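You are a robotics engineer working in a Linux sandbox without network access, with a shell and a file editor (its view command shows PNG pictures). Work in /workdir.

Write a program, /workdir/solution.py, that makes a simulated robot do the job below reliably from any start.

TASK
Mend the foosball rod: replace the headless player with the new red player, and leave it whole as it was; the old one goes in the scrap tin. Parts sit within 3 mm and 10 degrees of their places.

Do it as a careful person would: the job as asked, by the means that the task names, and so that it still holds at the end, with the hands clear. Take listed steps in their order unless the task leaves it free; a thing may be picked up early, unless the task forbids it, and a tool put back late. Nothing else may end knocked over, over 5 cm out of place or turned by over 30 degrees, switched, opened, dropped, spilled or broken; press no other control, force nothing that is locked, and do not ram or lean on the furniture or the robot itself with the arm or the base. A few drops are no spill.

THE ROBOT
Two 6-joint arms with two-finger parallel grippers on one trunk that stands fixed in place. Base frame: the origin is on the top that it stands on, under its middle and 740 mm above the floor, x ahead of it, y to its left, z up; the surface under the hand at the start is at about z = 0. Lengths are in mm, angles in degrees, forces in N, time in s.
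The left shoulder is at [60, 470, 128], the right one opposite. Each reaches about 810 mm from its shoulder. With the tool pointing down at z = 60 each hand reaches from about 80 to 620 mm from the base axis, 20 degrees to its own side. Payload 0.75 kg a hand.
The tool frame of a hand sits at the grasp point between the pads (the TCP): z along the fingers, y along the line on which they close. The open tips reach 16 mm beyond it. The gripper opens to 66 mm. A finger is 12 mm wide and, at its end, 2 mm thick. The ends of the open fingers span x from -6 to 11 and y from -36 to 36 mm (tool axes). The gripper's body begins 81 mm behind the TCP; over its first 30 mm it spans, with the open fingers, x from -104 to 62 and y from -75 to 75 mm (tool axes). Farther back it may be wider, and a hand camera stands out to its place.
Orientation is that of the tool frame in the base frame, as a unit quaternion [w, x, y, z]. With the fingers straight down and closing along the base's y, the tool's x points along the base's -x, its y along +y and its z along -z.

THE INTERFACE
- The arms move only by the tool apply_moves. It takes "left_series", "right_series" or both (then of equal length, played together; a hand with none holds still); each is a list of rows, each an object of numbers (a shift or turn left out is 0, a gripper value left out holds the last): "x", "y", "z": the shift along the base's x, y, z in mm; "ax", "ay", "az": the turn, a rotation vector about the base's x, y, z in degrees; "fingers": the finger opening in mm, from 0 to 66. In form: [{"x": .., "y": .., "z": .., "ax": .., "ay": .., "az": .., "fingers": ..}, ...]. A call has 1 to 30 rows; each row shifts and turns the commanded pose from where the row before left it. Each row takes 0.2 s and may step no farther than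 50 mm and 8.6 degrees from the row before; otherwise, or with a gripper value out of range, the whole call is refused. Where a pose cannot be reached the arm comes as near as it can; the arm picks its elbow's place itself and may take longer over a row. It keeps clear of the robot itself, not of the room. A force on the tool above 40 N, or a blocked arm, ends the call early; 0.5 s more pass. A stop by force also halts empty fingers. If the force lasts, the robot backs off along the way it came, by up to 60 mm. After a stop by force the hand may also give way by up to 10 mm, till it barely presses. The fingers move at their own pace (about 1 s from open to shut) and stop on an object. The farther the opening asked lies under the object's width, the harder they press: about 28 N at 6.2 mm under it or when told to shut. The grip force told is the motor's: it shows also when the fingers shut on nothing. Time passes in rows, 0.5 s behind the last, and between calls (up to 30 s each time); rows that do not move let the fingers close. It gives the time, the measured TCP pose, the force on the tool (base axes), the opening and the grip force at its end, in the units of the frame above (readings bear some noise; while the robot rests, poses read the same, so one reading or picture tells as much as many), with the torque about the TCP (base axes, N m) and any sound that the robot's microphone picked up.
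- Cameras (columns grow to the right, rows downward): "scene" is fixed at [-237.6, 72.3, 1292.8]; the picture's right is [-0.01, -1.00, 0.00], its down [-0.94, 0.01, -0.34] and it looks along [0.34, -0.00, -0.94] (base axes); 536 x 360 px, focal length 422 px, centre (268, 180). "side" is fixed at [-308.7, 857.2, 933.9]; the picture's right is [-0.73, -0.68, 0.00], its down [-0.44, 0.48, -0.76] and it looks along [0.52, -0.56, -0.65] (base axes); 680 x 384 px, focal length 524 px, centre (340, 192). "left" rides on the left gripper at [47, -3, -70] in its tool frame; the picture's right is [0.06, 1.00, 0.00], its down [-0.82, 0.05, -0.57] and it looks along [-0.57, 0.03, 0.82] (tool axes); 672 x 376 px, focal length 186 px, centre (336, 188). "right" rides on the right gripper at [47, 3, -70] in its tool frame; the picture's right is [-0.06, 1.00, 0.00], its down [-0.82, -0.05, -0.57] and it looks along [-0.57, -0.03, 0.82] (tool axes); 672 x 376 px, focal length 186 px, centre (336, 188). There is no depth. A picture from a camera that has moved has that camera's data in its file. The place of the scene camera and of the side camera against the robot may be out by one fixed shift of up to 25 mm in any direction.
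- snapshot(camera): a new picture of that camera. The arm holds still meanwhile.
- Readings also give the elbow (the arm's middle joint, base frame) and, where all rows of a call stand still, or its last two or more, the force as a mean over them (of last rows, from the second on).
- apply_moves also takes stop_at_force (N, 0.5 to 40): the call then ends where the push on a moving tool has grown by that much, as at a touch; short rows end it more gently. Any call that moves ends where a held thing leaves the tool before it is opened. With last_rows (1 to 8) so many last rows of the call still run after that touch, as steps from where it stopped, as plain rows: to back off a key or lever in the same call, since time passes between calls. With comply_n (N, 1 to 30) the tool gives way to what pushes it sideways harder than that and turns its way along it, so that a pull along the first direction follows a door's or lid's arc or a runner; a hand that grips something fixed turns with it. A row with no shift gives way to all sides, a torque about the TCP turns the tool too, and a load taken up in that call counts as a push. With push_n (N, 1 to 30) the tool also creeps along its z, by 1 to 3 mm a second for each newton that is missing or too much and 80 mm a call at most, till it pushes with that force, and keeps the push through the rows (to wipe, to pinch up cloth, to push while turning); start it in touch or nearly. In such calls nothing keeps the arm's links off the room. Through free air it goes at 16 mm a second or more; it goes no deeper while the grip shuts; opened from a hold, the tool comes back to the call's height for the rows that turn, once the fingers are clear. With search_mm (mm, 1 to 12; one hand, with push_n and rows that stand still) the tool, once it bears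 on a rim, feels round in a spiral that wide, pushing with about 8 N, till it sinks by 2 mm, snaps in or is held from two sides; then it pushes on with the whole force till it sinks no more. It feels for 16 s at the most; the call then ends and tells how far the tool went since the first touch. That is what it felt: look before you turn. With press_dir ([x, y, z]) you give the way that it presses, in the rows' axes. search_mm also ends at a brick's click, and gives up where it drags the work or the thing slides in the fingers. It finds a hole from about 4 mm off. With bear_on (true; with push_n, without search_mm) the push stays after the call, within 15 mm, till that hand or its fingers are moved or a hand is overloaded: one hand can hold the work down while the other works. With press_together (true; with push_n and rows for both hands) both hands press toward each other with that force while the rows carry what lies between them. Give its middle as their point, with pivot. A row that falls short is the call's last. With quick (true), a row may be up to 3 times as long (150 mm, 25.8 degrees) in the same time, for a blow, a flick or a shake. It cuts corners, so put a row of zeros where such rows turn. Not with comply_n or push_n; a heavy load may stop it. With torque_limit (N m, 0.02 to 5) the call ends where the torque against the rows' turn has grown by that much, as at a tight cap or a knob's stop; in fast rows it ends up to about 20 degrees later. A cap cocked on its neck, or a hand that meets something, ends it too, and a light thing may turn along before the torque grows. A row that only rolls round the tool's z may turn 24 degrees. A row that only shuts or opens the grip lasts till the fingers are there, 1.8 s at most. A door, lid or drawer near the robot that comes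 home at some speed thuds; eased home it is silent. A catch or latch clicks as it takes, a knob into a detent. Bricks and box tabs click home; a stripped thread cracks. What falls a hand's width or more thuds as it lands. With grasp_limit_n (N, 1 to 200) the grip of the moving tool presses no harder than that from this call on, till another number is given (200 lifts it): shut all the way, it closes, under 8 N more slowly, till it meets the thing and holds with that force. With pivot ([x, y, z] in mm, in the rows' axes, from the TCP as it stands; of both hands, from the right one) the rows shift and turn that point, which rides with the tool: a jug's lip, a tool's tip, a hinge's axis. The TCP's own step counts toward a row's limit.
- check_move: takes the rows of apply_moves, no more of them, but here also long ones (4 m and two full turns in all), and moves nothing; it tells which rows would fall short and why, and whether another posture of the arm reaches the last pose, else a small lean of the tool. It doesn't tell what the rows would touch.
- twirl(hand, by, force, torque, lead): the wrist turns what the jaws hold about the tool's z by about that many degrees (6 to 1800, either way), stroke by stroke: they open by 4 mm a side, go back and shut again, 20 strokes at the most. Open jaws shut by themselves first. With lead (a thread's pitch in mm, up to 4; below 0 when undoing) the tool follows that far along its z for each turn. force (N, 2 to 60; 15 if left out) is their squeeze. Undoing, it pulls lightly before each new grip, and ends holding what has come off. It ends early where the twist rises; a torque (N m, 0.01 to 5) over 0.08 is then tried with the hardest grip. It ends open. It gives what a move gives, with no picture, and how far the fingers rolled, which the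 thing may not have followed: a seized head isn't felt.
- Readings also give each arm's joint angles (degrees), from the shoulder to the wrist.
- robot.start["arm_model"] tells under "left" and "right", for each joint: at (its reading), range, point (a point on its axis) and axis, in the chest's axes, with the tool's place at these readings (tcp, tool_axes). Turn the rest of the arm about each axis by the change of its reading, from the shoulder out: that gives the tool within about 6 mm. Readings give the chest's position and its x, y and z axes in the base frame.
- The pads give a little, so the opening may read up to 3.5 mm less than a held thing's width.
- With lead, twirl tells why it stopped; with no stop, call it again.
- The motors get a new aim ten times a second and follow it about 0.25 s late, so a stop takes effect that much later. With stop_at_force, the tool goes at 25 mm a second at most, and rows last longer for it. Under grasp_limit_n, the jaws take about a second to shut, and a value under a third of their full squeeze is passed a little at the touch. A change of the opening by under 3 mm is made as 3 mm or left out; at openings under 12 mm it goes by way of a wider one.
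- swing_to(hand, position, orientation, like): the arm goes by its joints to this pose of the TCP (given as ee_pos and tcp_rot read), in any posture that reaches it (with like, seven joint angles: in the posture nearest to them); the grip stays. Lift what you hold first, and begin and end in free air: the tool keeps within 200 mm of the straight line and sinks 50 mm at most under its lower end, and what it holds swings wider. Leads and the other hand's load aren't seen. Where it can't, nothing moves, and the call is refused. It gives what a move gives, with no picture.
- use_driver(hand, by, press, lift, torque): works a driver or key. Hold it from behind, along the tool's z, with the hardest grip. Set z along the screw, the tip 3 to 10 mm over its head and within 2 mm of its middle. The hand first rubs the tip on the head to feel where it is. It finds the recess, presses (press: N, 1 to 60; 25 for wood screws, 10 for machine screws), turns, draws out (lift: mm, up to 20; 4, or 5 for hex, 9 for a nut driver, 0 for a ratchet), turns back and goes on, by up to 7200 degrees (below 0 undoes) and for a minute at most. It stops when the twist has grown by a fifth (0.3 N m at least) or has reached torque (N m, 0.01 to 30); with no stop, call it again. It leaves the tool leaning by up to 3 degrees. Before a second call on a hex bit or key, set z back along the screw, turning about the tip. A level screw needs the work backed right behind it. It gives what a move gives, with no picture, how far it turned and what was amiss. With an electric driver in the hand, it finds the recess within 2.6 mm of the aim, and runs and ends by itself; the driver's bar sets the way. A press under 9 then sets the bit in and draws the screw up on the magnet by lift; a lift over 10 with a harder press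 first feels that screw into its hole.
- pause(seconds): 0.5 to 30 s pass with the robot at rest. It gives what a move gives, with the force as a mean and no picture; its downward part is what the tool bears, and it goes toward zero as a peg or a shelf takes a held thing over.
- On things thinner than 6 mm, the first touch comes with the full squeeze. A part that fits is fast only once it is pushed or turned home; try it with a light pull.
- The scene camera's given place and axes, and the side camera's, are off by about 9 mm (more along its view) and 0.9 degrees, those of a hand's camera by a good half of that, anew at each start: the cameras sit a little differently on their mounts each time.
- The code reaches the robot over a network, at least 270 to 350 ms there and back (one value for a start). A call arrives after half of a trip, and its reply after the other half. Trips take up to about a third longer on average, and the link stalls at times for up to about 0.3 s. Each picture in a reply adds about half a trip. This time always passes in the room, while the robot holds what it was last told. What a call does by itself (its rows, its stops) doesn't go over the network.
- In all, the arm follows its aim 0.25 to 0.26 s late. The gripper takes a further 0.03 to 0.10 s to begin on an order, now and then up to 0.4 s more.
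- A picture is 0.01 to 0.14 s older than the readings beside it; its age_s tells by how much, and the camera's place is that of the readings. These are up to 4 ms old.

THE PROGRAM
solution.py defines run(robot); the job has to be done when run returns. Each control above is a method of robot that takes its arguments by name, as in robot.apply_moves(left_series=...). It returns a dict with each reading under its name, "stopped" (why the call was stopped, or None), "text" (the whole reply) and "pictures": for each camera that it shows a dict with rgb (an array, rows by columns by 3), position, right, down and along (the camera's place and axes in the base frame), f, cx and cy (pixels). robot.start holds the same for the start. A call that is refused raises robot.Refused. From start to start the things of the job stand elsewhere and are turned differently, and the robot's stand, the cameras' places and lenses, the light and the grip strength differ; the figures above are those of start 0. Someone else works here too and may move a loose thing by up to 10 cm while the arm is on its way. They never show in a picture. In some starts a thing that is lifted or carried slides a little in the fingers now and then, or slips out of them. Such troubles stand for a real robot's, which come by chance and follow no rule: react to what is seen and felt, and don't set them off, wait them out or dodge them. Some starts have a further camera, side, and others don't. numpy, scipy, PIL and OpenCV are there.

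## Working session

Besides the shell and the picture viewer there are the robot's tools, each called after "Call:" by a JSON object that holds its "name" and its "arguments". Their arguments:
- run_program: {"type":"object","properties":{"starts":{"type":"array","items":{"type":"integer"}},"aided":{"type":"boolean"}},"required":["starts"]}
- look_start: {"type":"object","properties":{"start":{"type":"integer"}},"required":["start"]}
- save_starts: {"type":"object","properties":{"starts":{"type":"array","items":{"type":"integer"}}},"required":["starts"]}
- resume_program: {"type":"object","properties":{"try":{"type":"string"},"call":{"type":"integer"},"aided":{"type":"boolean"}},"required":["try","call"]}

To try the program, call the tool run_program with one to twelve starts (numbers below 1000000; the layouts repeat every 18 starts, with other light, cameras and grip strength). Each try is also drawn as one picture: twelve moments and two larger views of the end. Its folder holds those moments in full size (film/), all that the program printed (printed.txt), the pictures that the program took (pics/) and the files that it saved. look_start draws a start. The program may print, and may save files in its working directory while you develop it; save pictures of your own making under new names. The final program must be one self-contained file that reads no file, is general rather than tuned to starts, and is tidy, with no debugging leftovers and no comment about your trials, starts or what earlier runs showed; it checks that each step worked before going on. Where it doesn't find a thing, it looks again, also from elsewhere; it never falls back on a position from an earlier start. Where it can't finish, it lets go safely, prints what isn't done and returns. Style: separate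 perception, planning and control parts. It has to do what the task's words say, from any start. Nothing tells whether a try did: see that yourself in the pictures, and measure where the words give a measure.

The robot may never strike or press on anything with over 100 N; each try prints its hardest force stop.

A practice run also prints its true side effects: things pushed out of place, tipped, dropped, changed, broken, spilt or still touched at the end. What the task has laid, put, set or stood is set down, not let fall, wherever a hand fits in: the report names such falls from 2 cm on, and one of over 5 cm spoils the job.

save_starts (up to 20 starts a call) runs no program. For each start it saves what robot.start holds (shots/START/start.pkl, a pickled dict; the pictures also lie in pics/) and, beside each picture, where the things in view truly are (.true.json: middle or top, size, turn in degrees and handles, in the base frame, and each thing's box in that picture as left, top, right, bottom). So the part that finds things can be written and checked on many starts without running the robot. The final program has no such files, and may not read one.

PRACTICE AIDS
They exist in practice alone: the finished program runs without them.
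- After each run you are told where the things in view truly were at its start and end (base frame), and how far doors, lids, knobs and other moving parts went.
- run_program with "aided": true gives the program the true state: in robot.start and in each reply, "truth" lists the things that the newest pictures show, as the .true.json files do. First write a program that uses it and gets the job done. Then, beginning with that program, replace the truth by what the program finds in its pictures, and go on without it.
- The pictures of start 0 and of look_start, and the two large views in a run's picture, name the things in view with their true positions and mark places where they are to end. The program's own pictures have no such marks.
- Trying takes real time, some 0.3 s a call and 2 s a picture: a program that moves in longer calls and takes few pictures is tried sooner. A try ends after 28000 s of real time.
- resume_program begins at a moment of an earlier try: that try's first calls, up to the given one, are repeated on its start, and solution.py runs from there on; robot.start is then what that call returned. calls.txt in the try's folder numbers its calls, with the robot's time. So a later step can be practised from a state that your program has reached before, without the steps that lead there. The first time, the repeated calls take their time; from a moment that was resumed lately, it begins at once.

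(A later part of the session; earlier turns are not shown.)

Call:
{"name": "run_program", "arguments": {"starts": [0,1,2,3,4,5,6,8,9,10,11,12], "aided": true}}

```text
start 0: the program ran to its end; ended at 607 s after 349 calls; force stops 0; side effects: none; picture: runs/017_start0/film.png
truly, at the start (base frame, mm): rubber buffer middle [140.0, 100.0, 69.0], turned -90.0 degrees; red player middle [140.0, 112.0, 90.0], turned -90.0 degrees; white spacer middle [140.0, 100.0, 117.0], turned -90.0 degrees; red player middle [145.0, 238.0, 14.0], turned 155.0 degrees; white spacer middle [140.0, 100.0, 171.0], turned -90.0 degrees; red player middle [140.0, 112.0, 197.0], turned -90.0 degrees; rubber buffer middle [140.0, 101.0, 219.0], turned -90.0 degrees; yellow end cap middle [140.0, 100.0, 238.0], turned -90.0 degrees; headless player middle [140.0, 122.0, 144.0], turned -90.0 degrees; foot scrap top [190.0, -170.0, 4.0], turned -90.0 degrees; foosball rod leaflet middle [451.0, 542.0, 133.0], turned -97.0 degrees; stripped foosball game middle [550.0, -320.0, 50.0], turned -94.0 degrees; yellow dip pot middle [50.0, -300.0, 19.0], turned -83.0 degrees; scrap tin middle [190.0, -170.0, 14.0], turned -90.0 degrees
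truly, at the end (base frame, mm): rubber buffer middle [140.0, 100.0, 69.0], turned -90.0 degrees; red player middle [140.0, 112.0, 90.0], turned -90.0 degrees; white spacer middle [139.0, 100.0, 117.0], turned -91.0 degrees; red player middle [140.0, 112.0, 144.0], turned -90.0 degrees; white spacer middle [141.0, 100.0, 171.0], turned -92.0 degrees; red player middle [54.0, 183.0, 14.0], turned -150.0 degrees; rubber buffer middle [321.0, 219.0, 7.0], turned -90.0 degrees; yellow end cap middle [242.0, 144.0, 11.0], turned -30.0 degrees; headless player middle [188.0, -171.0, 18.0], turned -102.0 degrees; foot scrap top [190.0, -170.0, 4.0], turned -90.0 degrees; foosball rod leaflet middle [451.0, 542.0, 133.0], turned -97.0 degrees; yellow dip pot middle [50.0, -300.0, 19.0], turned -83.0 degrees; stripped foosball game middle [550.0, -320.0, 50.0], turned -94.0 degrees
Stopped, as the tries to put the upper spacer on keep failing. Not done: put the upper spacer on; put the top player on; put the upper buffer on; put the end cap on; press the cap home; check the rod.
robot time 606.5 calls 349 cpu 56

start 1: the program ran to its end; ended at 614 s after 366 calls; force stops 0; side effects: none; picture: runs/017_start1/film.png
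truly, at the start (base frame, mm): red player middle [240.0, 212.0, 90.0], turned -90.0 degrees; white spacer middle [240.0, 200.0, 117.0], turned -90.0 degrees; red player middle [340.0, 225.0, 14.0], turned 74.0 degrees; white spacer middle [240.0, 200.0, 171.0], turned -90.0 degrees; red player middle [240.0, 212.0, 197.0], turned -90.0 degrees; rubber buffer middle [240.0, 201.0, 219.0], turned -90.0 degrees; yellow end cap middle [240.0, 200.0, 238.0], turned -90.0 degrees; headless player middle [240.0, 222.0, 144.0], turned -90.0 degrees; foot scrap top [290.0, -70.0, 4.0], turned -90.0 degrees; yellow dip pot middle [150.0, -200.0, 19.0], turned -83.0 degrees
truly, at the end (base frame, mm): red player middle [240.0, 212.0, 90.0], turned -90.0 degrees; white spacer middle [240.0, 200.0, 117.0], turned -90.0 degrees; red player middle [240.0, 212.0, 144.0], turned -90.0 degrees; white spacer middle [240.0, 200.0, 171.0], turned -112.0 degrees; red player middle [117.0, 232.0, 14.0], turned -90.0 degrees; rubber buffer middle [361.0, 329.0, 7.0], turned -90.0 degrees; yellow end cap middle [144.0, 123.0, 11.0], turned -90.0 degrees; headless player middle [290.0, -68.0, 18.0], turned -90.0 degrees; foot scrap top [290.0, -70.0, 4.0], turned -90.0 degrees; yellow dip pot middle [150.0, -200.0, 19.0], turned -83.0 degrees; foosball rod leaflet middle [647.0, 557.0, 133.0], turned -83.0 degrees
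Trying again to put the headless player in the tin, as the fingers do not get round it.
Trying again to put the headless player in the tin, as the fingers do not get round it.
Trying again to put the headless player in the tin, as the fingers do not get round it.
Stopped, as the tries to put the upper spacer on keep failing. Not done: put the upper spacer on; put the top player on; put the upper buffer on; put the end cap on; press the cap home; check the rod.
robot time 613.6 calls 366 cpu 62

start 2: the program ran to its end; ended at 586 s after 295 calls; force stops 0; side effects: none; picture: runs/017_start2/film.png
truly, at the start (base frame, mm): rubber buffer middle [240.0, 100.0, 69.0], turned -90.0 degrees; red player middle [240.0, 112.0, 90.0], turned -90.0 degrees; white spacer middle [240.0, 100.0, 117.0], turned -90.0 degrees; red player middle [190.0, -19.0, 14.0], turned 160.0 degrees; white spacer middle [240.0, 100.0, 171.0], turned -90.0 degrees; red player middle [240.0, 112.0, 197.0], turned -90.0 degrees; rubber buffer middle [240.0, 101.0, 219.0], turned -90.0 degrees; yellow end cap middle [240.0, 100.0, 238.0], turned -90.0 degrees; headless player middle [240.0, 122.0, 144.0], turned -90.0 degrees; foot scrap top [290.0, -170.0, 4.0], turned -90.0 degrees; yellow dip pot middle [150.0, -300.0, 19.0], turned -83.0 degrees; foosball rod leaflet middle [626.0, 439.0, 133.0], turned -97.0 degrees; scrap tin middle [290.0, -170.0, 14.0], turned -90.0 degrees
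truly, at the end (base frame, mm): rubber buffer middle [240.0, 100.0, 69.0], turned -90.0 degrees; red player middle [240.0, 112.0, 90.0], turned -90.0 degrees; white spacer middle [240.0, 100.0, 117.0], turned -90.0 degrees; red player middle [240.0, 112.0, 144.0], turned -91.0 degrees; white spacer middle [240.0, 100.0, 171.0], turned -66.0 degrees; red player middle [241.0, 112.0, 197.0], turned -95.0 degrees; rubber buffer middle [241.0, 100.0, 219.0], turned -168.0 degrees; yellow end cap middle [240.0, 100.0, 238.0], turned 153.0 degrees; headless player middle [292.0, -167.0, 18.0], turned 84.0 degrees; foot scrap top [290.0, -170.0, 4.0], turned -90.0 degrees; yellow dip pot middle [150.0, -300.0, 19.0], turned -83.0 degrees; foosball rod leaflet middle [626.0, 439.0, 133.0], turned -97.0 degrees; scrap tin middle [290.0, -170.0, 14.0], turned -90.0 degrees
Trying again to put the new player on, as there is no free way for the arm.
Trying again to put the top player on, as it is not where it was.
robot time 586.3 calls 295 cpu 116

start 3: the program ran to its end; ended at 422 s after 218 calls; force stops 0; side effects: none; picture: runs/017_start3/film.png
truly, at the start (base frame, mm): rubber buffer middle [140.0, 100.0, 69.0], turned -90.0 degrees; red player middle [140.0, 112.0, 90.0], turned -90.0 degrees; white spacer middle [140.0, 100.0, 117.0], turned -90.0 degrees; red player middle [260.0, 76.0, 14.0], turned -51.0 degrees; white spacer middle [140.0, 100.0, 171.0], turned -90.0 degrees; red player middle [140.0, 112.0, 197.0], turned -90.0 degrees; rubber buffer middle [140.0, 101.0, 219.0], turned -90.0 degrees; yellow end cap middle [140.0, 100.0, 238.0], turned -90.0 degrees; headless player middle [140.0, 122.0, 144.0], turned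 -90.0 degrees; foot scrap top [190.0, -170.0, 4.0], turned -90.0 degrees; stripped foosball game middle [550.0, -320.0, 50.0], turned -94.0 degrees; yellow dip pot middle [50.0, -300.0, 19.0], turned -83.0 degrees
truly, at the end (base frame, mm): rubber buffer middle [140.0, 100.0, 69.0], turned -90.0 degrees; red player middle [140.0, 112.0, 90.0], turned -90.0 degrees; white spacer middle [140.0, 100.0, 117.0], turned -90.0 degrees; red player middle [260.0, 76.0, 14.0], turned -51.0 degrees; white spacer middle [164.0, 251.0, 13.0], turned -61.0 degrees; red player middle [315.0, 239.0, 14.0], turned -90.0 degrees; rubber buffer middle [39.0, 199.0, 7.0], turned -90.0 degrees; yellow end cap middle [239.0, 175.0, 11.0], turned 44.0 degrees; headless player middle [173.0, -73.0, 23.0], turned 76.0 degrees; foot scrap top [190.0, -170.0, 4.0], turned -90.0 degrees; foosball rod leaflet middle [601.0, 509.0, 133.0], turned -94.0 degrees; stripped foosball game middle [550.0, -320.0, 50.0], turned -94.0 degrees; yellow dip pot middle [50.0, -300.0, 19.0], turned -83.0 degrees; scrap tin middle [190.0, -170.0, 14.0], turned -90.0 degrees
Trying again to put the headless player in the tin, as the arm stopped: stopped in row 9 (right hand): the held thing left the tool; the commanded pose is now the measured one.
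Trying again to put the headless player in the tin, as it is not where it was.
Trying again to put the headless player in the tin, as it is not where it was.
Trying again to put the headless player in the tin, as it is not where it was.
Trying again to put the headless player in the tin, as it is not where it was.
Trying again to put the headless player in the tin, as it is not where it was.
Trying again to put the headless player in the tin, as it is not where it was.
Trying again to put the headless player in the tin, as it is not where it was.
Trying again to put the headless player in the tin, as it is not where it was.
Trying again to put the headless player in the tin, as it is not where it was.
Trying again to put the headless player in the tin, as it is not where it was.
Trying again to put the headless player in the tin, as it is not where it was.
Trying again to put the headless player in the tin, as it is not where it was.
Stopped, as the tries to put the headless player in the tin keep failing. Not done: put the headless player in the tin; put the new player on; put the upper spacer on; put the top player on; put the upper buffer on; put the end cap on; press the cap home; check the rod.
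robot time 422.1 calls 218 cpu 67

start 4: the program ran to its end; ended at 489 s after 283 calls; force stops 0; side effects: none; picture: runs/017_start4/film.png
truly, at the start (base frame, mm): red player middle [240.0, 162.0, 90.0], turned -90.0 degrees; white spacer middle [240.0, 150.0, 117.0], turned -90.0 degrees; red player middle [96.0, 177.0, 14.0], turned -19.0 degrees; white spacer middle [240.0, 150.0, 171.0], turned -90.0 degrees; red player middle [240.0, 162.0, 197.0], turned -90.0 degrees; rubber buffer middle [240.0, 151.0, 219.0], turned -90.0 degrees; yellow end cap middle [240.0, 150.0, 238.0], turned -90.0 degrees; headless player middle [240.0, 172.0, 144.0], turned -90.0 degrees; foot scrap top [290.0, -120.0, 4.0], turned -90.0 degrees; yellow dip pot middle [150.0, -250.0, 19.0], turned -83.0 degrees
truly, at the end (base frame, mm): rubber buffer middle [240.0, 150.0, 69.0], turned -90.0 degrees; red player middle [240.0, 162.0, 90.0], turned -90.0 degrees; white spacer middle [240.0, 150.0, 117.0], turned -89.0 degrees; red player middle [240.0, 162.0, 144.0], turned -89.0 degrees; white spacer middle [240.0, 149.0, 171.0], turned -120.0 degrees; red player middle [240.0, 162.0, 197.0], turned -88.0 degrees; rubber buffer middle [240.0, 150.0, 219.0], turned -26.0 degrees; yellow end cap middle [240.0, 150.0, 238.0], turned -88.0 degrees; headless player middle [291.0, -119.0, 18.0], turned -96.0 degrees; foot scrap top [290.0, -120.0, 4.0], turned -90.0 degrees; yellow dip pot middle [150.0, -250.0, 19.0], turned -83.0 degrees
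robot time 488.7 calls 283 cpu 61

start 5: the program ran to its end; ended at 569 s after 312 calls; force stops 0; side effects: none; picture: runs/017_start5/film.png
truly, at the start (base frame, mm): rubber buffer middle [240.0, 100.0, 69.0], turned -90.0 degrees; red player middle [240.0, 112.0, 90.0], turned -90.0 degrees; white spacer middle [240.0, 100.0, 117.0], turned -90.0 degrees; red player middle [276.0, 203.0, 14.0], turned 30.0 degrees; red player middle [240.0, 112.0, 197.0], turned -90.0 degrees; rubber buffer middle [240.0, 101.0, 219.0], turned -90.0 degrees; yellow end cap middle [240.0, 100.0, 238.0], turned -90.0 degrees; headless player middle [240.0, 122.0, 144.0], turned -90.0 degrees; foot scrap top [290.0, -170.0, 4.0], turned -90.0 degrees; foosball rod leaflet middle [589.0, 520.0, 133.0], turned -110.0 degrees; yellow dip pot middle [150.0, -300.0, 19.0], turned -83.0 degrees; scrap tin middle [290.0, -170.0, 14.0], turned -90.0 degrees
truly, at the end (base frame, mm): red player middle [240.0, 112.0, 90.0], turned -90.0 degrees; red player middle [240.0, 112.0, 144.0], turned -90.0 degrees; white spacer middle [240.0, 101.0, 171.0], turned -90.0 degrees; red player middle [240.0, 112.0, 197.0], turned -90.0 degrees; rubber buffer middle [240.0, 100.0, 219.0], turned -85.0 degrees; yellow end cap middle [240.0, 100.0, 238.0], turned 179.0 degrees; headless player middle [290.0, -172.0, 18.0], turned -98.0 degrees; foot scrap top [290.0, -170.0, 4.0], turned -90.0 degrees; foosball rod leaflet middle [589.0, 520.0, 133.0], turned -110.0 degrees; yellow dip pot middle [150.0, -300.0, 19.0], turned -83.0 degrees; scrap tin middle [290.0, -170.0, 14.0], turned -90.0 degrees
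Trying again to take the end cap off, as the fingers do not get round it.
Trying again to put the headless player in the tin, as the fingers do not get round it.
Trying again to put the headless player in the tin, as the fingers do not get round it.
Trying again to put the headless player in the tin, as the fingers do not get round it.
Trying again to put the headless player in the tin, as it is not where it was.
robot time 568.8 calls 312 cpu 61

start 6: the program ran to its end; ended at 628 s after 303 calls; force stops 0; side effects: none; picture: runs/017_start6/film.png
truly, at the start (base frame, mm): red player middle [240.0, 212.0, 90.0], turned -90.0 degrees; white spacer middle [240.0, 200.0, 117.0], turned -90.0 degrees; red player middle [222.0, 316.0, 14.0], turned 38.0 degrees; white spacer middle [240.0, 200.0, 171.0], turned -90.0 degrees; red player middle [240.0, 212.0, 197.0], turned -90.0 degrees; rubber buffer middle [240.0, 201.0, 219.0], turned -90.0 degrees; yellow end cap middle [240.0, 200.0, 238.0], turned -90.0 degrees; headless player middle [240.0, 222.0, 144.0], turned -90.0 degrees; foot scrap top [290.0, -70.0, 4.0], turned -90.0 degrees; yellow dip pot middle [150.0, -200.0, 19.0], turned -83.0 degrees
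truly, at the end (base frame, mm): red player middle [240.0, 212.0, 90.0], turned -90.0 degrees; white spacer middle [240.0, 200.0, 117.0], turned -90.0 degrees; red player middle [240.0, 212.0, 144.0], turned -90.0 degrees; white spacer middle [157.0, 238.0, 13.0], turned -146.0 degrees; red player middle [392.0, 362.0, 14.0], turned -90.0 degrees; rubber buffer middle [141.0, 127.0, 7.0], turned -119.0 degrees; yellow end cap middle [341.0, 248.0, 11.0], turned -19.0 degrees; headless player middle [290.0, -71.0, 18.0], turned -92.0 degrees; foot scrap top [290.0, -70.0, 4.0], turned -90.0 degrees; yellow dip pot middle [150.0, -200.0, 19.0], turned -83.0 degrees
Trying again to put the upper spacer on, as it is not where it was.
Trying again to put the upper spacer on, as it is not where it was.
Trying again to put the upper spacer on, as it is not where it was.
Trying again to put the upper spacer on, as it is not where it was.
Trying again to put the upper spacer on, as it is not where it was.
Trying again to put the upper spacer on, as it is not where it was.
Trying again to put the upper spacer on, as it is not where it was.
Trying again to put the upper spacer on, as it is not where it was.
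Trying again to put the upper spacer on, as it is not where it was.
Trying again to put the upper spacer on, as it is not where it was.
Trying again to put the upper spacer on, as it is not where it was.
Trying again to put the upper spacer on, as it is not where it was.
Trying again to put the upper spacer on, as it is not where it was.
Trying again to put the upper spacer on, as it is not where it was.
Stopped, as the tries to put the upper spacer on keep failing. Not done: put the upper spacer on; put the top player on; put the upper buffer on; put the end cap on; press the cap home; check the rod.
robot time 627.4 calls 303 cpu 82

start 8: the program ran to its end; ended at 273 s after 141 calls; force stops 14, the hardest at 55 N; side effects: none; picture: runs/017_start8/film.png
truly, at the start (base frame, mm): red player middle [240.0, 212.0, 90.0], turned -90.0 degrees; white spacer middle [240.0, 200.0, 117.0], turned -90.0 degrees; red player middle [153.0, 335.0, 14.0], turned 173.0 degrees; white spacer middle [240.0, 200.0, 171.0], turned -90.0 degrees; red player middle [240.0, 212.0, 197.0], turned -90.0 degrees; rubber buffer middle [240.0, 201.0, 219.0], turned -90.0 degrees; yellow end cap middle [240.0, 200.0, 238.0], turned -90.0 degrees; headless player middle [240.0, 222.0, 144.0], turned -90.0 degrees; foot scrap top [290.0, -70.0, 4.0], turned -90.0 degrees; yellow dip pot middle [150.0, -200.0, 19.0], turned -83.0 degrees
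truly, at the end (base frame, mm): rubber buffer middle [239.0, 201.0, 69.0], turned -84.0 degrees; red player middle [239.0, 212.0, 90.0], turned -85.0 degrees; white spacer middle [240.0, 199.0, 117.0], turned -89.0 degrees; red player middle [153.0, 335.0, 14.0], turned 173.0 degrees; white spacer middle [283.0, 310.0, 8.0], turned -79.0 degrees; red player middle [396.0, 333.0, 14.0], turned -90.0 degrees; rubber buffer middle [138.0, 126.0, 7.0], turned -75.0 degrees; yellow end cap middle [341.0, 219.0, 11.0], turned -29.0 degrees; headless player middle [241.0, 221.0, 144.0], turned -93.0 degrees; foot scrap top [290.0, -70.0, 4.0], turned -90.0 degrees; foosball rod leaflet middle [607.0, 610.0, 133.0], turned -96.0 degrees; yellow dip pot middle [150.0, -200.0, 19.0], turned -83.0 degrees
stopped in row 3 (left hand): the force on the tool passed its limit at 44 N (the readings are from after the stop); the commanded pose is now the measured one.
Trying again to take the upper spacer off, as the arm stopped: stopped in row 3 (left hand): the force on the tool passed its limit at 49 N (the readings are from after the stop); the commanded pose is now the measured one.
Trying again to take the upper spacer off, as the arm stopped: stopped in row 3 (left hand): the force on the tool passed its limit at 55 N (the readings are from after the stop); the commanded pose is now the measured one.
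Trying again to take the upper spacer off, as the arm stopped: stopped in row 3 (left hand): the force on the tool passed its limit at 54 N (the readings are from after the stop); the commanded pose is now the measured one.
Trying again to take the upper spacer off, as the arm stopped: stopped in row 3 (left hand): the force on the tool passed its limit at 54 N (the readings are from after the stop); the commanded pose is now the measured one.
Trying again to take the upper spacer off, as the arm stopped: stopped in row 3 (left hand): the force on the tool passed its limit at 49 N (the readings are from after the stop); the commanded pose is now the measured one.
Trying again to take the upper spacer off, as the arm stopped: stopped in row 3 (left hand): the force on the tool passed its limit at 50 N (the readings are from after the stop); the commanded pose is now the measured one.
Trying again to take the upper spacer off, as the arm stopped: stopped in row 3 (left hand): the force on the tool passed its limit at 46 N (the readings are from after the stop); the commanded pose is now the measured one.
Trying again to take the upper spacer off, as the arm stopped: stopped in row 3 (left hand): the force on the tool passed its limit at 43 N (the readings are from after the stop); the commanded pose is now the measured one.
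Trying again to take the upper spacer off, as the arm stopped: stopped in row 5 (left hand): the force on the tool passed its limit at 40 N (the readings are from after the stop); the commanded pose is now the measured one.
Stopped, as the tries to take the upper spacer off keep failing. Not done: take the upper spacer off; put the headless player in the tin; put the new player on; put the upper spacer on; put the top player on; put the upper buffer on; put the end cap on; press the cap home; check the rod.
robot time 273.1 calls 141 cpu 40

start 9: the program ran to its end; ended at 541 s after 299 calls; force stops 0; side effects: none; picture: runs/017_start9/film.png
truly, at the start (base frame, mm): rubber buffer middle [240.0, 100.0, 69.0], turned -90.0 degrees; red player middle [240.0, 112.0, 90.0], turned -90.0 degrees; white spacer middle [240.0, 100.0, 117.0], turned -90.0 degrees; red player middle [221.0, 358.0, 14.0], turned -156.0 degrees; white spacer middle [240.0, 100.0, 171.0], turned -90.0 degrees; red player middle [240.0, 112.0, 197.0], turned -90.0 degrees; rubber buffer middle [240.0, 101.0, 219.0], turned -90.0 degrees; yellow end cap middle [240.0, 100.0, 238.0], turned -90.0 degrees; headless player middle [240.0, 122.0, 144.0], turned -90.0 degrees; foot scrap top [290.0, -170.0, 4.0], turned -90.0 degrees; yellow dip pot middle [150.0, -300.0, 19.0], turned -83.0 degrees; foosball rod leaflet middle [607.0, 497.0, 133.0], turned -100.0 degrees; scrap tin middle [290.0, -170.0, 14.0], turned -90.0 degrees
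truly, at the end (base frame, mm): rubber buffer middle [240.0, 100.0, 69.0], turned -90.0 degrees; red player middle [240.0, 112.0, 90.0], turned -90.0 degrees; white spacer middle [240.0, 100.0, 117.0], turned -90.0 degrees; red player middle [240.0, 112.0, 144.0], turned -90.0 degrees; white spacer middle [240.0, 100.0, 171.0], turned -91.0 degrees; red player middle [240.0, 112.0, 197.0], turned -92.0 degrees; rubber buffer middle [240.0, 100.0, 219.0], turned -157.0 degrees; yellow end cap middle [240.0, 100.0, 238.0], turned -175.0 degrees; headless player middle [290.0, -170.0, 18.0], turned -97.0 degrees; foot scrap top [290.0, -170.0, 4.0], turned -90.0 degrees; foosball rod leaflet middle [607.0, 497.0, 133.0], turned -100.0 degrees; yellow dip pot middle [150.0, -300.0, 19.0], turned -83.0 degrees; scrap tin middle [290.0, -170.0, 14.0], turned -90.0 degrees
Trying again to put the headless player in the tin, as the fingers do not get round it.
Trying again to put the headless player in the tin, as the fingers do not get round it.
Trying again to put the headless player in the tin, as the fingers do not get round it.
robot time 540.6 calls 299 cpu 57

start 10: the program ran to its end; ended at 340 s after 174 calls; force stops 0; side effects: none; picture: runs/017_start10/film.png
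truly, at the start (base frame, mm): red player middle [140.0, 112.0, 90.0], turned -90.0 degrees; white spacer middle [140.0, 100.0, 117.0], turned -90.0 degrees; red player middle [260.0, 50.0, 14.0], turned 36.0 degrees; white spacer middle [140.0, 100.0, 171.0], turned -90.0 degrees; red player middle [140.0, 112.0, 197.0], turned -90.0 degrees; rubber buffer middle [140.0, 101.0, 219.0], turned -90.0 degrees; yellow end cap middle [140.0, 100.0, 238.0], turned -90.0 degrees; headless player middle [140.0, 122.0, 144.0], turned -90.0 degrees; foot scrap top [190.0, -170.0, 4.0], turned -90.0 degrees; stripped foosball game middle [550.0, -320.0, 50.0], turned -94.0 degrees; foosball rod leaflet middle [468.0, 518.0, 133.0], turned -110.0 degrees; yellow dip pot middle [50.0, -300.0, 19.0], turned -83.0 degrees
truly, at the end (base frame, mm): rubber buffer middle [140.0, 100.0, 69.0], turned -90.0 degrees; red player middle [140.0, 112.0, 90.0], turned -90.0 degrees; white spacer middle [140.0, 100.0, 117.0], turned -90.0 degrees; red player middle [260.0, 50.0, 14.0], turned 36.0 degrees; white spacer middle [216.0, 250.0, 13.0], turned -94.0 degrees; red player middle [50.0, 180.0, 14.0], turned -150.0 degrees; rubber buffer middle [315.0, 226.0, 7.0], turned -87.0 degrees; yellow end cap middle [239.0, 149.0, 11.0], turned -30.0 degrees; headless player middle [339.0, 106.0, 14.0], turned 89.0 degrees; foot scrap top [190.0, -170.0, 4.0], turned -90.0 degrees; foosball rod leaflet middle [468.0, 518.0, 133.0], turned -110.0 degrees; stripped foosball game middle [550.0, -320.0, 50.0], turned -94.0 degrees; yellow dip pot middle [50.0, -300.0, 19.0], turned -83.0 degrees
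Trying again to put the headless player in the tin, as the tin has moved.
Trying again to put the headless player in the tin, as the hand finds no room at the scrap tin.
Trying again to put the headless player in the tin, as the hand finds no room at the scrap tin.
Trying again to put the headless player in the tin, as the hand finds no room at the scrap tin.
Trying again to put the headless player in the tin, as the hand finds no room at the scrap tin.
Trying again to put the headless player in the tin, as the hand finds no room at the scrap tin.
Trying again to put the headless player in the tin, as the hand finds no room at the scrap tin.
Trying again to put the headless player in the tin, as the hand finds no room at the scrap tin.
Trying again to put the headless player in the tin, as the hand finds no room at the scrap tin.
Trying again to put the headless player in the tin, as the hand finds no room at the scrap tin.
Trying again to put the headless player in the tin, as the hand finds no room at the scrap tin.
Trying again to put the headless player in the tin, as the hand finds no room at the scrap tin.
Stopped, as the tries to put the headless player in the tin keep failing. Not done: put the headless player in the tin; put the new player on; put the upper spacer on; put the top player on; put the upper buffer on; put the end cap on; press the cap home; check the rod.
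robot time 339.6 calls 174 cpu 42

start 11: the program ran to its end; ended at 747 s after 408 calls; force stops 0; side effects: none; picture: runs/017_start11/film.png
truly, at the start (base frame, mm): rubber buffer middle [240.0, 200.0, 69.0], turned -90.0 degrees; red player middle [240.0, 212.0, 90.0], turned -90.0 degrees; white spacer middle [240.0, 200.0, 117.0], turned -90.0 degrees; red player middle [301.0, 310.0, 14.0], turned -106.0 degrees; white spacer middle [240.0, 200.0, 171.0], turned -90.0 degrees; red player middle [240.0, 212.0, 197.0], turned -90.0 degrees; rubber buffer middle [240.0, 201.0, 219.0], turned -90.0 degrees; yellow end cap middle [240.0, 200.0, 238.0], turned -90.0 degrees; headless player middle [240.0, 222.0, 144.0], turned -90.0 degrees; foot scrap top [290.0, -70.0, 4.0], turned -90.0 degrees; yellow dip pot middle [150.0, -200.0, 19.0], turned -83.0 degrees
truly, at the end (base frame, mm): rubber buffer middle [240.0, 200.0, 69.0], turned -90.0 degrees; red player middle [240.0, 212.0, 90.0], turned -90.0 degrees; white spacer middle [240.0, 200.0, 117.0], turned -90.0 degrees; red player middle [240.0, 212.0, 144.0], turned -90.0 degrees; white spacer middle [119.0, 230.0, 13.0], turned -89.0 degrees; red player middle [397.0, 360.0, 14.0], turned -89.0 degrees; rubber buffer middle [343.0, 224.0, 7.0], turned -30.0 degrees; yellow end cap middle [139.0, 129.0, 11.0], turned -90.0 degrees; headless player middle [291.0, -56.0, 18.0], turned -95.0 degrees; foot scrap top [290.0, -70.0, 4.0], turned -90.0 degrees; yellow dip pot middle [150.0, -200.0, 19.0], turned -83.0 degrees
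Trying again to put the headless player in the tin, as it is not where it was.
Trying again to put the headless player in the tin, as the tin has moved.
Trying again to put the upper spacer on, as it is not where it was.
Trying again to put the upper spacer on, as it is not where it was.
Trying again to put the upper spacer on, as it is not where it was.
Trying again to put the upper spacer on, as it is not where it was.
Trying again to put the upper spacer on, as it is not where it was.
Trying again to put the upper spacer on, as it is not where it was.
Trying again to put the upper spacer on, as it is not where it was.
Trying again to put the upper spacer on, as it is not where it was.
Trying again to put the upper spacer on, as it is not where it was.
Trying again to put the upper spacer on, as it is not where it was.
Trying again to put the upper spacer on, as it is not where it was.
Trying again to put the upper spacer on, as it is not where it was.
Trying again to put the upper spacer on, as it is not where it was.
Trying again to put the upper spacer on, as it is not where it was.
Stopped, as the tries to put the upper spacer on keep failing. Not done: put the upper spacer on; put the top player on; put the upper buffer on; put the end cap on; press the cap home; check the rod.
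robot time 746.8 calls 408 cpu 98

start 12: the program ran to its end; ended at 483 s after 270 calls; force stops 0; side effects: none; picture: runs/017_start12/film.png
truly, at the start (base frame, mm): rubber buffer middle [140.0, 100.0, 69.0], turned -90.0 degrees; red player middle [140.0, 112.0, 90.0], turned -90.0 degrees; white spacer middle [140.0, 100.0, 117.0], turned -90.0 degrees; red player middle [103.0, 311.0, 14.0], turned 38.0 degrees; white spacer middle [140.0, 100.0, 171.0], turned -90.0 degrees; red player middle [140.0, 112.0, 197.0], turned -90.0 degrees; rubber buffer middle [140.0, 101.0, 219.0], turned -90.0 degrees; yellow end cap middle [140.0, 100.0, 238.0], turned -90.0 degrees; headless player middle [140.0, 122.0, 144.0], turned -90.0 degrees; foot scrap top [190.0, -170.0, 4.0], turned -90.0 degrees; stripped foosball game middle [550.0, -320.0, 50.0], turned -94.0 degrees; yellow dip pot middle [50.0, -300.0, 19.0], turned -83.0 degrees
truly, at the end (base frame, mm): rubber buffer middle [140.0, 100.0, 69.0], turned -90.0 degrees; red player middle [140.0, 112.0, 90.0], turned -90.0 degrees; white spacer middle [140.0, 100.0, 117.0], turned -90.0 degrees; red player middle [103.0, 311.0, 14.0], turned 38.0 degrees; white spacer middle [240.0, 76.0, 13.0], turned -151.0 degrees; red player middle [48.0, 178.0, 14.0], turned -151.0 degrees; rubber buffer middle [313.0, 226.0, 7.0], turned -91.0 degrees; yellow end cap middle [240.0, 149.0, 11.0], turned -14.0 degrees; headless player middle [189.0, -171.0, 18.0], turned -96.0 degrees; foot scrap top [190.0, -170.0, 4.0], turned -90.0 degrees; foosball rod leaflet middle [499.0, 551.0, 133.0], turned -80.0 degrees; stripped foosball game middle [550.0, -320.0, 50.0], turned -94.0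 degrees; yellow dip pot middle [50.0, -300.0, 19.0], turned -83.0 degrees
Trying again to put the new player on, as the fingers do not get round it.
Trying again to put the new player on, as the fingers do not get round it.
Trying again to put the new player on, as the fingers do not get round it.
Trying again to put the new player on, as the fingers do not get round it.
Trying again to put the new player on, as the fingers do not get round it.
Trying again to put the new player on, as the fingers do not get round it.
Trying again to put the new player on, as the fingers do not get round it.
Trying again to put the new player on, as the fingers do not get round it.
Trying again to put the new player on, as the fingers do not get round it.
Trying again to put the new player on, as the fingers do not get round it.
Trying again to put the new player on, as the fingers do not get round it.
Trying again to put the new player on, as the fingers do not get round it.
Trying again to put the new player on, as the fingers do not get round it.
Trying again to put the new player on, as the fingers do not get round it.
Stopped, as the tries to put the new player on keep failing. Not done: put the new player on; put the upper spacer on; put the top player on; put the upper buffer on; put the end cap on; press the cap home; check the rod.
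robot time 483.3 calls 270 cpu 44
```

```bash
cd /workdir; n=$(grep -n "fit> ==== left upper spacer" runs/017_start0/trace.txt | head -1 | cut -d: -f1); sed -n "$((n+14)),$((n+75))p" runs/017_start0/trace.txt | cut -c1-190
```

```text
[178  346.9 c   42] move< goal [147.3 105.7 188.8] miss [-0.2 -0.6 -1.1] rot [0.1 0.1 0.2] F [ 1.  -3.4  6.8] gap 16.8
[179  348.3 c   42] move< goal [147.3 105.7 183.8] miss [-0.1 -0.9  0.3] rot [-0.1  0.1  0.3] F [  2.9 -14.3   4.9] gap 16.8
[180  349.5 c   42] move< goal [147.3 105.7 180.3] miss [ 0.1 -0.8  2.1] rot [-0.1  0.1  0.3] F [  2.6 -13.2   5.6] gap 16.8
[181  351.2 c   42] fingers< 40.0 -> 39.8 at [147.7 104.9 180.7] F [  1.8 -13.8   3.6]
[182  353.7 c   42] move< goal [147.7 104.9 286.5] miss [ 1.9 -0.1 -0.4] rot [-0.2 -0.1  0.3] F [ -3.3  15.  -12.4] gap 39.8
[183  353.7 c   42] anchor< True [-0.  0. -0.  0.  0.  0.] q 0.90 n 322
[183  353.7 c   42] see_on_rod< True [146.7 108.4 167.9] yaw -88.1 tilt 0.0 q 0.94 sc 0.86 body 0.86 shown 0.69
[183  353.7 c   42] take> ==== left upper spacer rod [146.7 108.4 167.9] yaw -88.1 tilt 0.0 grip [146.7 108.4 191.9] y-88 l0 r0 gap 40
[184  356.0 c   42] travel< goal [146.7 108.4 286.5] y-88 l0 r0 miss [ 0.5 -0.2  0.5] rot [-0.   0.   0.2] F [  3.9 -16.3   7.5] gap 39.8
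[185  356.0 c   42] anchor< True [-0.  0. -0.  0. -0.  0.] q 0.92 n 323
[185  356.0 c   42] see_on_rod< True [146.7 108.1 166.3] yaw -88.1 tilt 0.0 q 0.97 sc 0.91 body 0.91 shown 0.68
[186  359.8 c   42] move< goal [146.7 108.4 191.9] miss [ 0.1 -0.2 -0.9] rot [-0.  -0.1 -0. ] F [ 2.2 -1.7  6.9] gap 39.8
[187  359.8 c   42] anchor< True [-0. -0.  0. -0.  0.  0.] q 0.83 n 492
[187  359.8 c   43] see_on_rod< True [146.8 107.8 160.5] yaw -88.1 tilt 0.1 q 0.88 sc 0.91 body 0.91 shown 0.76
[188  362.4 c   43] fingers< 0 -> 16.8 at [146.9 107.7 190.1] F [ 0.4 -2.3  9.2]
[189  362.4 c   43] see_held< True in_hand [-0.4 -0.7 30.9] slant 0.1 pose [146.7 107.1 159.3] yaw -88.2 tilt 0.2 q 0.86 sc 0.79 body 0.80 shown 0.73
[189  362.4 c   43] fit> ==== left upper spacer hand [146.7 107.1 159.3] yaw -88.2 tilt 0.2
[190  364.6 c   43] move< goal [147.1 107.9 195.9] miss [-0.1 -0.3  0.8] rot [-0.  -0.  -0.3] F [-0.7  5.7 -8.4] gap 16.8
[191  366.1 c   43] move< goal [147.1 107.9 190.9] miss [ 0.  -0.7 -0.8] rot [ 0.1 -0.  -0.4] F [-1.6  3.   5.3] gap 16.8
[192  367.4 c   43] move< goal [147.1 107.9 187.4] miss [ 0.  -0.5  2.7] rot [-0.1 -0.1 -0.4] F [  3.4 -10.5   7.2] gap 16.8
[193  369.4 c   43] fingers< 40.0 -> 39.8 at [147.2 106.9 189.8] F [  2.7 -11.4   5.5]
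[194  371.9 c   43] move< goal [147.2 106.9 286.5] miss [ 2.8 -1.7 -0.9] rot [-0.2 -0.1  0.8] F [ -3.4  15.4 -10.9] gap 39.8
[195  371.9 c   43] anchor< True [-0.  0. -0. -0. -0.  0.] q 0.88 n 323
[195  371.9 c   43] see_on_rod< True [146.7 107.8 163.3] yaw -88.1 tilt 0.0 q 0.91 sc 0.92 body 0.93 shown 0.67
[195  371.9 c   43] take> ==== left upper spacer rod [146.7 107.8 163.3] yaw -88.1 tilt 0.0 grip [146.7 107.8 187.3] y-88 l0 r0 gap 40
[196  373.9 c   43] travel< goal [146.7 107.8 286.5] y-88 l0 r0 miss [ 1.8 -0.5 -0.5] rot [0.  0.1 0.4] F [  3.7 -10.3   3. ] gap 39.8
[197  373.9 c   43] anchor< True [ 0.  0. -0.  0.  0.  0.] q 0.95 n 325
[197  373.9 c   43] see_on_rod< True [146.5 107.6 162.8] yaw -88.1 tilt 0.0 q 0.97 sc 0.91 body 0.92 shown 0.67
[198  377.9 c   43] move< goal [146.7 107.8 187.3] miss [-0.6 -1.  -0.7] rot [-0.1  0.2  0.2] F [ 1.2 -1.9  7.3] gap 39.8
[199  377.9 c   44] anchor< True [-0.  -0.   0.2  0.  -0.   0. ] q 0.83 n 503
[199  377.9 c   44] see_on_rod< True [146.8 107.3 159.8] yaw -88.1 tilt 0.0 q 0.85 sc 0.92 body 0.92 shown 0.75
[200  380.6 c   44] fingers< 0 -> 16.8 at [145.9 106.9 184.7] F [1.  0.8 4.5]
[201  380.6 c   44] see_held< True in_hand [ 0.3 -0.6 26.9] slant 0.1 pose [145.6 107.3 157.8] yaw -88.0 tilt 0.3 q 0.84 sc 0.79 body 0.80 shown 0.74
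[201  380.6 c   44] fit> ==== left upper spacer hand [145.6 107.3 157.8] yaw -88.0 tilt 0.3
[202  382.8 c   44] move< goal [147.  107.3 191.9] miss [ 0.2 -1.2 -1.5] rot [0.1 0.4 0.2] F [-1.7  0.1 -8.2] gap 16.8
[203  384.1 c   44] move< goal [147.  107.3 186.9] miss [ 0.2 -0.  -0.6] rot [-0.1  0.3  0.4] F [  3.  -14.4   4.6] gap 16.8
[204  385.4 c   44] move< goal [147.  107.3 183.4] miss [ 0.3 -0.7  1.3] rot [-0.3  0.2  0.4] F [-0.3 -0.2 11.3] gap 16.8
[205  386.9 c   44] move< goal [147.  107.3 180.9] miss [ 0.4 -0.7  3.7] rot [-0.3  0.2  0.3] F [-0.2 -3.8 17.5] gap 16.8
[206  388.8 c   44] fingers< 40.0 -> 39.8 at [147.4 106.7 179.3] F [-1.5 -2.4  6.8]
[207  391.2 c   44] move< goal [147.4 106.7 286.5] miss [ 2.7 -1.1  0.3] rot [-0.2 -0.4  0.5] F [ -3.4  15.5 -11.1] gap 39.8
[208  391.2 c   44] anchor< True [-0.  0. -0.  0. -0.  0.] q 0.89 n 320
[208  391.2 c   44] see_on_rod< True [146.8 108.4 162.6] yaw -88.1 tilt 0.0 q 0.96 sc 0.92 body 0.93 shown 0.69
[208  391.2 c   44] take> ==== left upper spacer rod [146.8 108.4 162.6] yaw -88.1 tilt 0.0 grip [146.8 108.4 186.6] y-88 l0 r0 gap 40
[209  393.5 c   44] travel< goal [146.8 108.4 286.5] y-88 l0 r0 miss [1.3 0.5 0.5] rot [-0.2 -0.   0. ] F [  4.4 -14.3   7.8] gap 39.8
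[210  393.5 c   44] anchor< True [-0. -0. -0.  0. -0.  0.] q 0.91 n 326
[210  393.5 c   45] see_on_rod< True [146.8 108.3 161.4] yaw -88.1 tilt 0.0 q 0.94 sc 0.91 body 0.95 shown 0.70
[211  397.4 c   45] move< goal [146.8 108.4 186.6] miss [ 0.7 -1.5 -0.6] rot [ 0.1  0.  -0.2] F [ 1.1 -3.3  6.6] gap 39.8
[212  397.4 c   45] anchor< True [-0.1 -0.   0.2  0.  -0.   0. ] q 0.85 n 491
[212  397.4 c   45] see_on_rod< True [147.  107.8 158.9] yaw -88.1 tilt 0.0 q 0.82 sc 0.94 body 0.94 shown 0.76
[213  400.0 c   45] fingers< 0 -> 16.8 at [147.4 106.8 185.5] F [ 1.7 -3.2  8.7]
[214  400.0 c   45] see_held< True in_hand [ 0.7 -0.7 27.2] slant 0.2 pose [146.7 107.7 158.4] yaw -88.3 tilt 0.0 q 0.83 sc 0.82 body 0.82 shown 0.75
[214  400.0 c   45] fit> ==== left upper spacer hand [146.7 107.7 158.4] yaw -88.3 tilt 0.0
[215  402.1 c   45] move< goal [147.1 106.8 192.2] miss [ 0.1 -0.8  0.8] rot [-0.   0.1 -0.2] F [-0.7  5.9 -9.2] gap 16.8
[216  403.6 c   45] move< goal [147.1 106.8 187.2] miss [-0.  -0.8  1.3] rot [-0.3 -0.  -0.1] F [  4.1 -13.8   5.4] gap 16.8
[217  405.1 c   45] move< goal [147.1 106.8 183.7] miss [-0.1 -1.   1.6] rot [-0.1  0.  -0.1] F [ 1.9 -7.7 18.3] gap 16.8
[218  406.5 c   45] move< goal [147.1 106.8 181.2] miss [-0.1 -1.1  4.1] rot [-0.3 -0.  -0.3] F [ 1.3 -8.6 20.9] gap 16.8
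[219  408.4 c   45] fingers< 40.0 -> 39.8 at [148.3 107.2 181.1] F [ 0.  -2.1  5.8]
[220  410.8 c   45] move< goal [148.3 107.2 286.5] miss [ 2.5 -0.7  0.2] rot [-0.2  0.1  0.4] F [ -4.3  15.6 -11. ] gap 39.8
[221  410.8 c   45] anchor< True [-0. -0. -0.  0. -0.  0.] q 0.90 n 316
[221  410.8 c   45] see_on_rod< True [146.8 107.8 163.3] yaw -88.1 tilt 0.0 q 0.94 sc 0.88 body 0.89 shown 0.67
[221  410.8 c   45] take> ==== left upper spacer rod [146.8 107.8 163.3] yaw -88.1 tilt 0.0 grip [146.8 107.8 187.3] y-88 l0 r0 gap 40
[222  412.9 c   45] travel< goal [146.8 107.8 286.5] y-88 l0 r0 miss [2.2 0.1 0.6] rot [-0.1  0.1  0.4] F [  4.9 -17.4   9.8] gap 39.8
```

```bash
cd /workdir; grep -E "see_on_rod<" runs/017_start{0,1}/trace.txt | cut -c1-190 | awk 'NR<=24 || (NR>50 && NR<85)'
```

```text
runs/017_start0/trace.txt:[ 14   40.6 c   16] see_on_rod< True [146.4 107.6 227. ] yaw -88.1 tilt 0.0 q 0.98 sc 0.99 body 0.99 shown 1.00
runs/017_start0/trace.txt:[ 16   43.4 c   16] see_on_rod< True [146.5 107.5 227.2] yaw -88.1 tilt 0.0 q 0.84 sc 0.98 body 0.99 shown 1.00
runs/017_start0/trace.txt:[ 32   73.8 c   19] see_on_rod< True [146.5 107.4 211.1] yaw -88.1 tilt 0.0 q 0.96 sc 0.85 body 0.86 shown 0.76
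runs/017_start0/trace.txt:[ 34   77.4 c   19] see_on_rod< True [146.4 107.8 211.7] yaw -88.1 tilt 0.0 q 0.97 sc 0.93 body 0.93 shown 0.78
runs/017_start0/trace.txt:[ 48  103.2 c   22] see_on_rod< True [146.4 107.5 184.2] yaw -88.2 tilt 0.0 q 0.87 sc 0.91 body 0.91 shown 0.87
runs/017_start0/trace.txt:[ 50  106.8 c   22] see_on_rod< True [146.5 107.7 184. ] yaw -88.3 tilt 0.1 q 0.87 sc 0.92 body 0.93 shown 0.88
runs/017_start0/trace.txt:[ 64  134.9 c   25] see_on_rod< True [146.5 108.  157.9] yaw -88.1 tilt 0.0 q 0.96 sc 0.84 body 0.96 shown 0.67
runs/017_start0/trace.txt:[ 66  138.9 c   25] see_on_rod< True [146.4 108.2 158. ] yaw -88.1 tilt 0.1 q 0.86 sc 0.96 body 0.96 shown 0.78
runs/017_start0/trace.txt:[ 81  167.2 c   28] see_on_rod< True [146.2 107.6 130.2] yaw -88.1 tilt 0.0 q 0.90 sc 0.90 body 0.91 shown 0.89
runs/017_start0/trace.txt:[ 83  171.6 c   28] see_on_rod< True [146.2 107.7 130. ] yaw -88.1 tilt 0.1 q 0.89 sc 0.93 body 0.93 shown 0.92
runs/017_start0/trace.txt:[158  312.6 c   39] see_on_rod< True [146.7 107.5 130.2] yaw -87.7 tilt 0.0 q 0.88 sc 0.92 body 0.92 shown 0.79
runs/017_start0/trace.txt:[183  353.7 c   42] see_on_rod< True [146.7 108.4 167.9] yaw -88.1 tilt 0.0 q 0.94 sc 0.86 body 0.86 shown 0.69
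runs/017_start0/trace.txt:[185  356.0 c   42] see_on_rod< True [146.7 108.1 166.3] yaw -88.1 tilt 0.0 q 0.97 sc 0.91 body 0.91 shown 0.68
runs/017_start0/trace.txt:[187  359.8 c   43] see_on_rod< True [146.8 107.8 160.5] yaw -88.1 tilt 0.1 q 0.88 sc 0.91 body 0.91 shown 0.76
runs/017_start0/trace.txt:[195  371.9 c   43] see_on_rod< True [146.7 107.8 163.3] yaw -88.1 tilt 0.0 q 0.91 sc 0.92 body 0.93 shown 0.67
runs/017_start0/trace.txt:[197  373.9 c   43] see_on_rod< True [146.5 107.6 162.8] yaw -88.1 tilt 0.0 q 0.97 sc 0.91 body 0.92 shown 0.67
runs/017_start0/trace.txt:[199  377.9 c   44] see_on_rod< True [146.8 107.3 159.8] yaw -88.1 tilt 0.0 q 0.85 sc 0.92 body 0.92 shown 0.75
runs/017_start0/trace.txt:[208  391.2 c   44] see_on_rod< True [146.8 108.4 162.6] yaw -88.1 tilt 0.0 q 0.96 sc 0.92 body 0.93 shown 0.69
runs/017_start0/trace.txt:[210  393.5 c   45] see_on_rod< True [146.8 108.3 161.4] yaw -88.1 tilt 0.0 q 0.94 sc 0.91 body 0.95 shown 0.70
runs/017_start0/trace.txt:[212  397.4 c   45] see_on_rod< True [147.  107.8 158.9] yaw -88.1 tilt 0.0 q 0.82 sc 0.94 body 0.94 shown 0.76
runs/017_start0/trace.txt:[221  410.8 c   45] see_on_rod< True [146.8 107.8 163.3] yaw -88.1 tilt 0.0 q 0.94 sc 0.88 body 0.89 shown 0.67
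runs/017_start0/trace.txt:[223  412.9 c   45] see_on_rod< True [146.8 107.7 162.8] yaw -88.1 tilt 0.0 q 0.97 sc 0.87 body 0.91 shown 0.68
runs/017_start0/trace.txt:[225  416.7 c   46] see_on_rod< True [146.7 107.2 159.9] yaw -88.1 tilt 0.0 q 0.89 sc 0.93 body 0.93 shown 0.75
runs/017_start0/trace.txt:[234  430.0 c   46] see_on_rod< True [146.8 107.8 163.2] yaw -88.1 tilt 0.0 q 0.93 sc 0.89 body 0.89 shown 0.67
runs/017_start0/trace.txt:[348  601.6 c   56] see_on_rod< True [146.7 108.2 162.7] yaw -88.1 tilt 0.0 q 0.95 sc 0.91 body 0.92 shown 0.68
runs/017_start1/trace.txt:[ 14   47.2 c   21] see_on_rod< True [251.6 199.3 227.3] yaw -91.5 tilt 0.0 q 1.00 sc 1.00 body 1.00 shown 1.00
runs/017_start1/trace.txt:[ 16   50.0 c   22] see_on_rod< True [251.6 198.9 227.1] yaw -91.5 tilt 0.0 q 0.92 sc 0.99 body 0.99 shown 1.00
runs/017_start1/trace.txt:[ 31   75.7 c   24] see_on_rod< True [251.6 198.9 210.6] yaw -91.5 tilt 0.0 q 1.00 sc 0.86 body 0.86 shown 0.76
runs/017_start1/trace.txt:[ 33   78.7 c   24] see_on_rod< True [251.6 199.  211.4] yaw -91.5 tilt 0.0 q 0.96 sc 0.93 body 0.93 shown 0.78
runs/017_start1/trace.txt:[ 47  103.0 c   27] see_on_rod< True [251.7 199.2 183.8] yaw -91.5 tilt 0.0 q 0.79 sc 0.91 body 0.91 shown 0.87
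runs/017_start1/trace.txt:[ 49  106.5 c   27] see_on_rod< True [251.7 199.2 183.8] yaw -91.5 tilt 0.2 q 0.83 sc 0.93 body 0.93 shown 0.88
runs/017_start1/trace.txt:[ 63  132.4 c   30] see_on_rod< True [251.5 199.4 158.1] yaw -91.5 tilt 0.0 q 0.95 sc 0.82 body 0.92 shown 0.69
runs/017_start1/trace.txt:[ 65  136.4 c   30] see_on_rod< True [251.4 199.6 157.7] yaw -91.5 tilt 0.1 q 0.81 sc 0.93 body 0.94 shown 0.78
runs/017_start1/trace.txt:[ 79  163.8 c   34] see_on_rod< True [251.3 199.1 130.6] yaw -91.3 tilt 0.0 q 0.79 sc 0.92 body 0.92 shown 0.89
runs/017_start1/trace.txt:[ 81  167.9 c   35] see_on_rod< True [251.2 199.  130. ] yaw -91.5 tilt 0.0 q 0.85 sc 0.93 body 0.93 shown 0.91
runs/017_start1/trace.txt:[ 87  176.8 c   35] see_on_rod< True [251.4 199.1 130.1] yaw -91.3 tilt 0.0 q 0.80 sc 0.92 body 0.92 shown 0.89
runs/017_start1/trace.txt:[ 89  181.0 c   35] see_on_rod< True [251.5 199.1 130.2] yaw -91.5 tilt 0.0 q 0.80 sc 0.94 body 0.94 shown 0.92
runs/017_start1/trace.txt:[ 95  189.7 c   36] see_on_rod< True [251.4 198.8 131.8] yaw -91.3 tilt 0.0 q 0.85 sc 0.91 body 0.91 shown 0.89
runs/017_start1/trace.txt:[ 97  193.8 c   36] see_on_rod< True [251.4 199.1 130.3] yaw -91.4 tilt 0.1 q 0.82 sc 0.92 body 0.92 shown 0.92
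runs/017_start1/trace.txt:[103  202.3 c   36] see_on_rod< True [251.3 199.  131.8] yaw -91.3 tilt 0.0 q 0.85 sc 0.90 body 0.90 shown 0.89
runs/017_start1/trace.txt:[105  206.4 c   36] see_on_rod< True [251.3 199.  130.4] yaw -91.4 tilt 0.0 q 0.82 sc 0.94 body 0.94 shown 0.91
runs/017_start1/trace.txt:[176  330.9 c   45] see_on_rod< True [252. 199. 131.] yaw -91.3 tilt 0.0 q 0.79 sc 0.92 body 0.92 shown 0.79
runs/017_start1/trace.txt:[201  371.8 c   48] see_on_rod< True [251.2 199.8 162.5] yaw -91.5 tilt 0.0 q 0.92 sc 0.88 body 0.90 shown 0.70
runs/017_start1/trace.txt:[203  373.8 c   48] see_on_rod< True [251.3 199.8 161.5] yaw -91.5 tilt 0.0 q 0.96 sc 0.87 body 0.90 shown 0.70
runs/017_start1/trace.txt:[205  377.6 c   48] see_on_rod< True [251.4 199.4 159.9] yaw -91.5 tilt 0.0 q 0.80 sc 0.90 body 0.90 shown 0.78
runs/017_start1/trace.txt:[214  390.6 c   49] see_on_rod< True [251.5 199.8 162.9] yaw -91.5 tilt 0.0 q 0.84 sc 0.89 body 0.92 shown 0.70
runs/017_start1/trace.txt:[216  392.6 c   49] see_on_rod< True [251.8 199.9 161.7] yaw -91.5 tilt 0.0 q 0.93 sc 0.89 body 0.92 shown 0.70
runs/017_start1/trace.txt:[218  396.4 c   49] see_on_rod< True [251.8 199.5 159.4] yaw -91.5 tilt 0.0 q 0.83 sc 0.90 body 0.90 shown 0.78
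runs/017_start1/trace.txt:[227  409.7 c   50] see_on_rod< True [251.6 199.6 163.3] yaw -91.5 tilt 0.0 q 0.91 sc 0.82 body 0.87 shown 0.68
runs/017_start1/trace.txt:[229  411.6 c   50] see_on_rod< True [251.8 199.8 162.3] yaw -91.5 tilt 0.0 q 0.90 sc 0.90 body 0.92 shown 0.70
runs/017_start1/trace.txt:[231  415.5 c   50] see_on_rod< True [251.9 199.2 160.2] yaw -91.5 tilt 0.0 q 0.84 sc 0.89 body 0.89 shown 0.77
runs/017_start1/trace.txt:[240  428.6 c   51] see_on_rod< True [251.4 199.6 163.1] yaw -91.5 tilt 0.0 q 0.91 sc 0.90 body 0.92 shown 0.70
runs/017_start1/trace.txt:[242  430.6 c   51] see_on_rod< True [251.5 199.4 162.8] yaw -91.5 tilt 0.0 q 0.89 sc 0.89 body 0.92 shown 0.69
runs/017_start1/trace.txt:[244  434.3 c   51] see_on_rod< True [251.7 199.1 160.4] yaw -91.5 tilt 0.0 q 0.77 sc 0.90 body 0.90 shown 0.77
runs/017_start1/trace.txt:[253  447.1 c   52] see_on_rod< True [251.8 199.8 163.1] yaw -91.5 tilt 0.0 q 0.89 sc 0.90 body 0.94 shown 0.69
runs/017_start1/trace.txt:[255  449.2 c   52] see_on_rod< True [251.8 199.5 162.6] yaw -91.5 tilt 0.0 q 0.97 sc 0.89 body 0.93 shown 0.69
runs/017_start1/trace.txt:[257  452.9 c   52] see_on_rod< True [252.  199.3 160.7] yaw -91.5 tilt 0.0 q 0.75 sc 0.90 body 0.90 shown 0.78
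runs/017_start1/trace.txt:[266  466.0 c   53] see_on_rod< True [251.3 199.6 163.3] yaw -91.5 tilt 0.0 q 0.82 sc 0.86 body 0.90 shown 0.70
```

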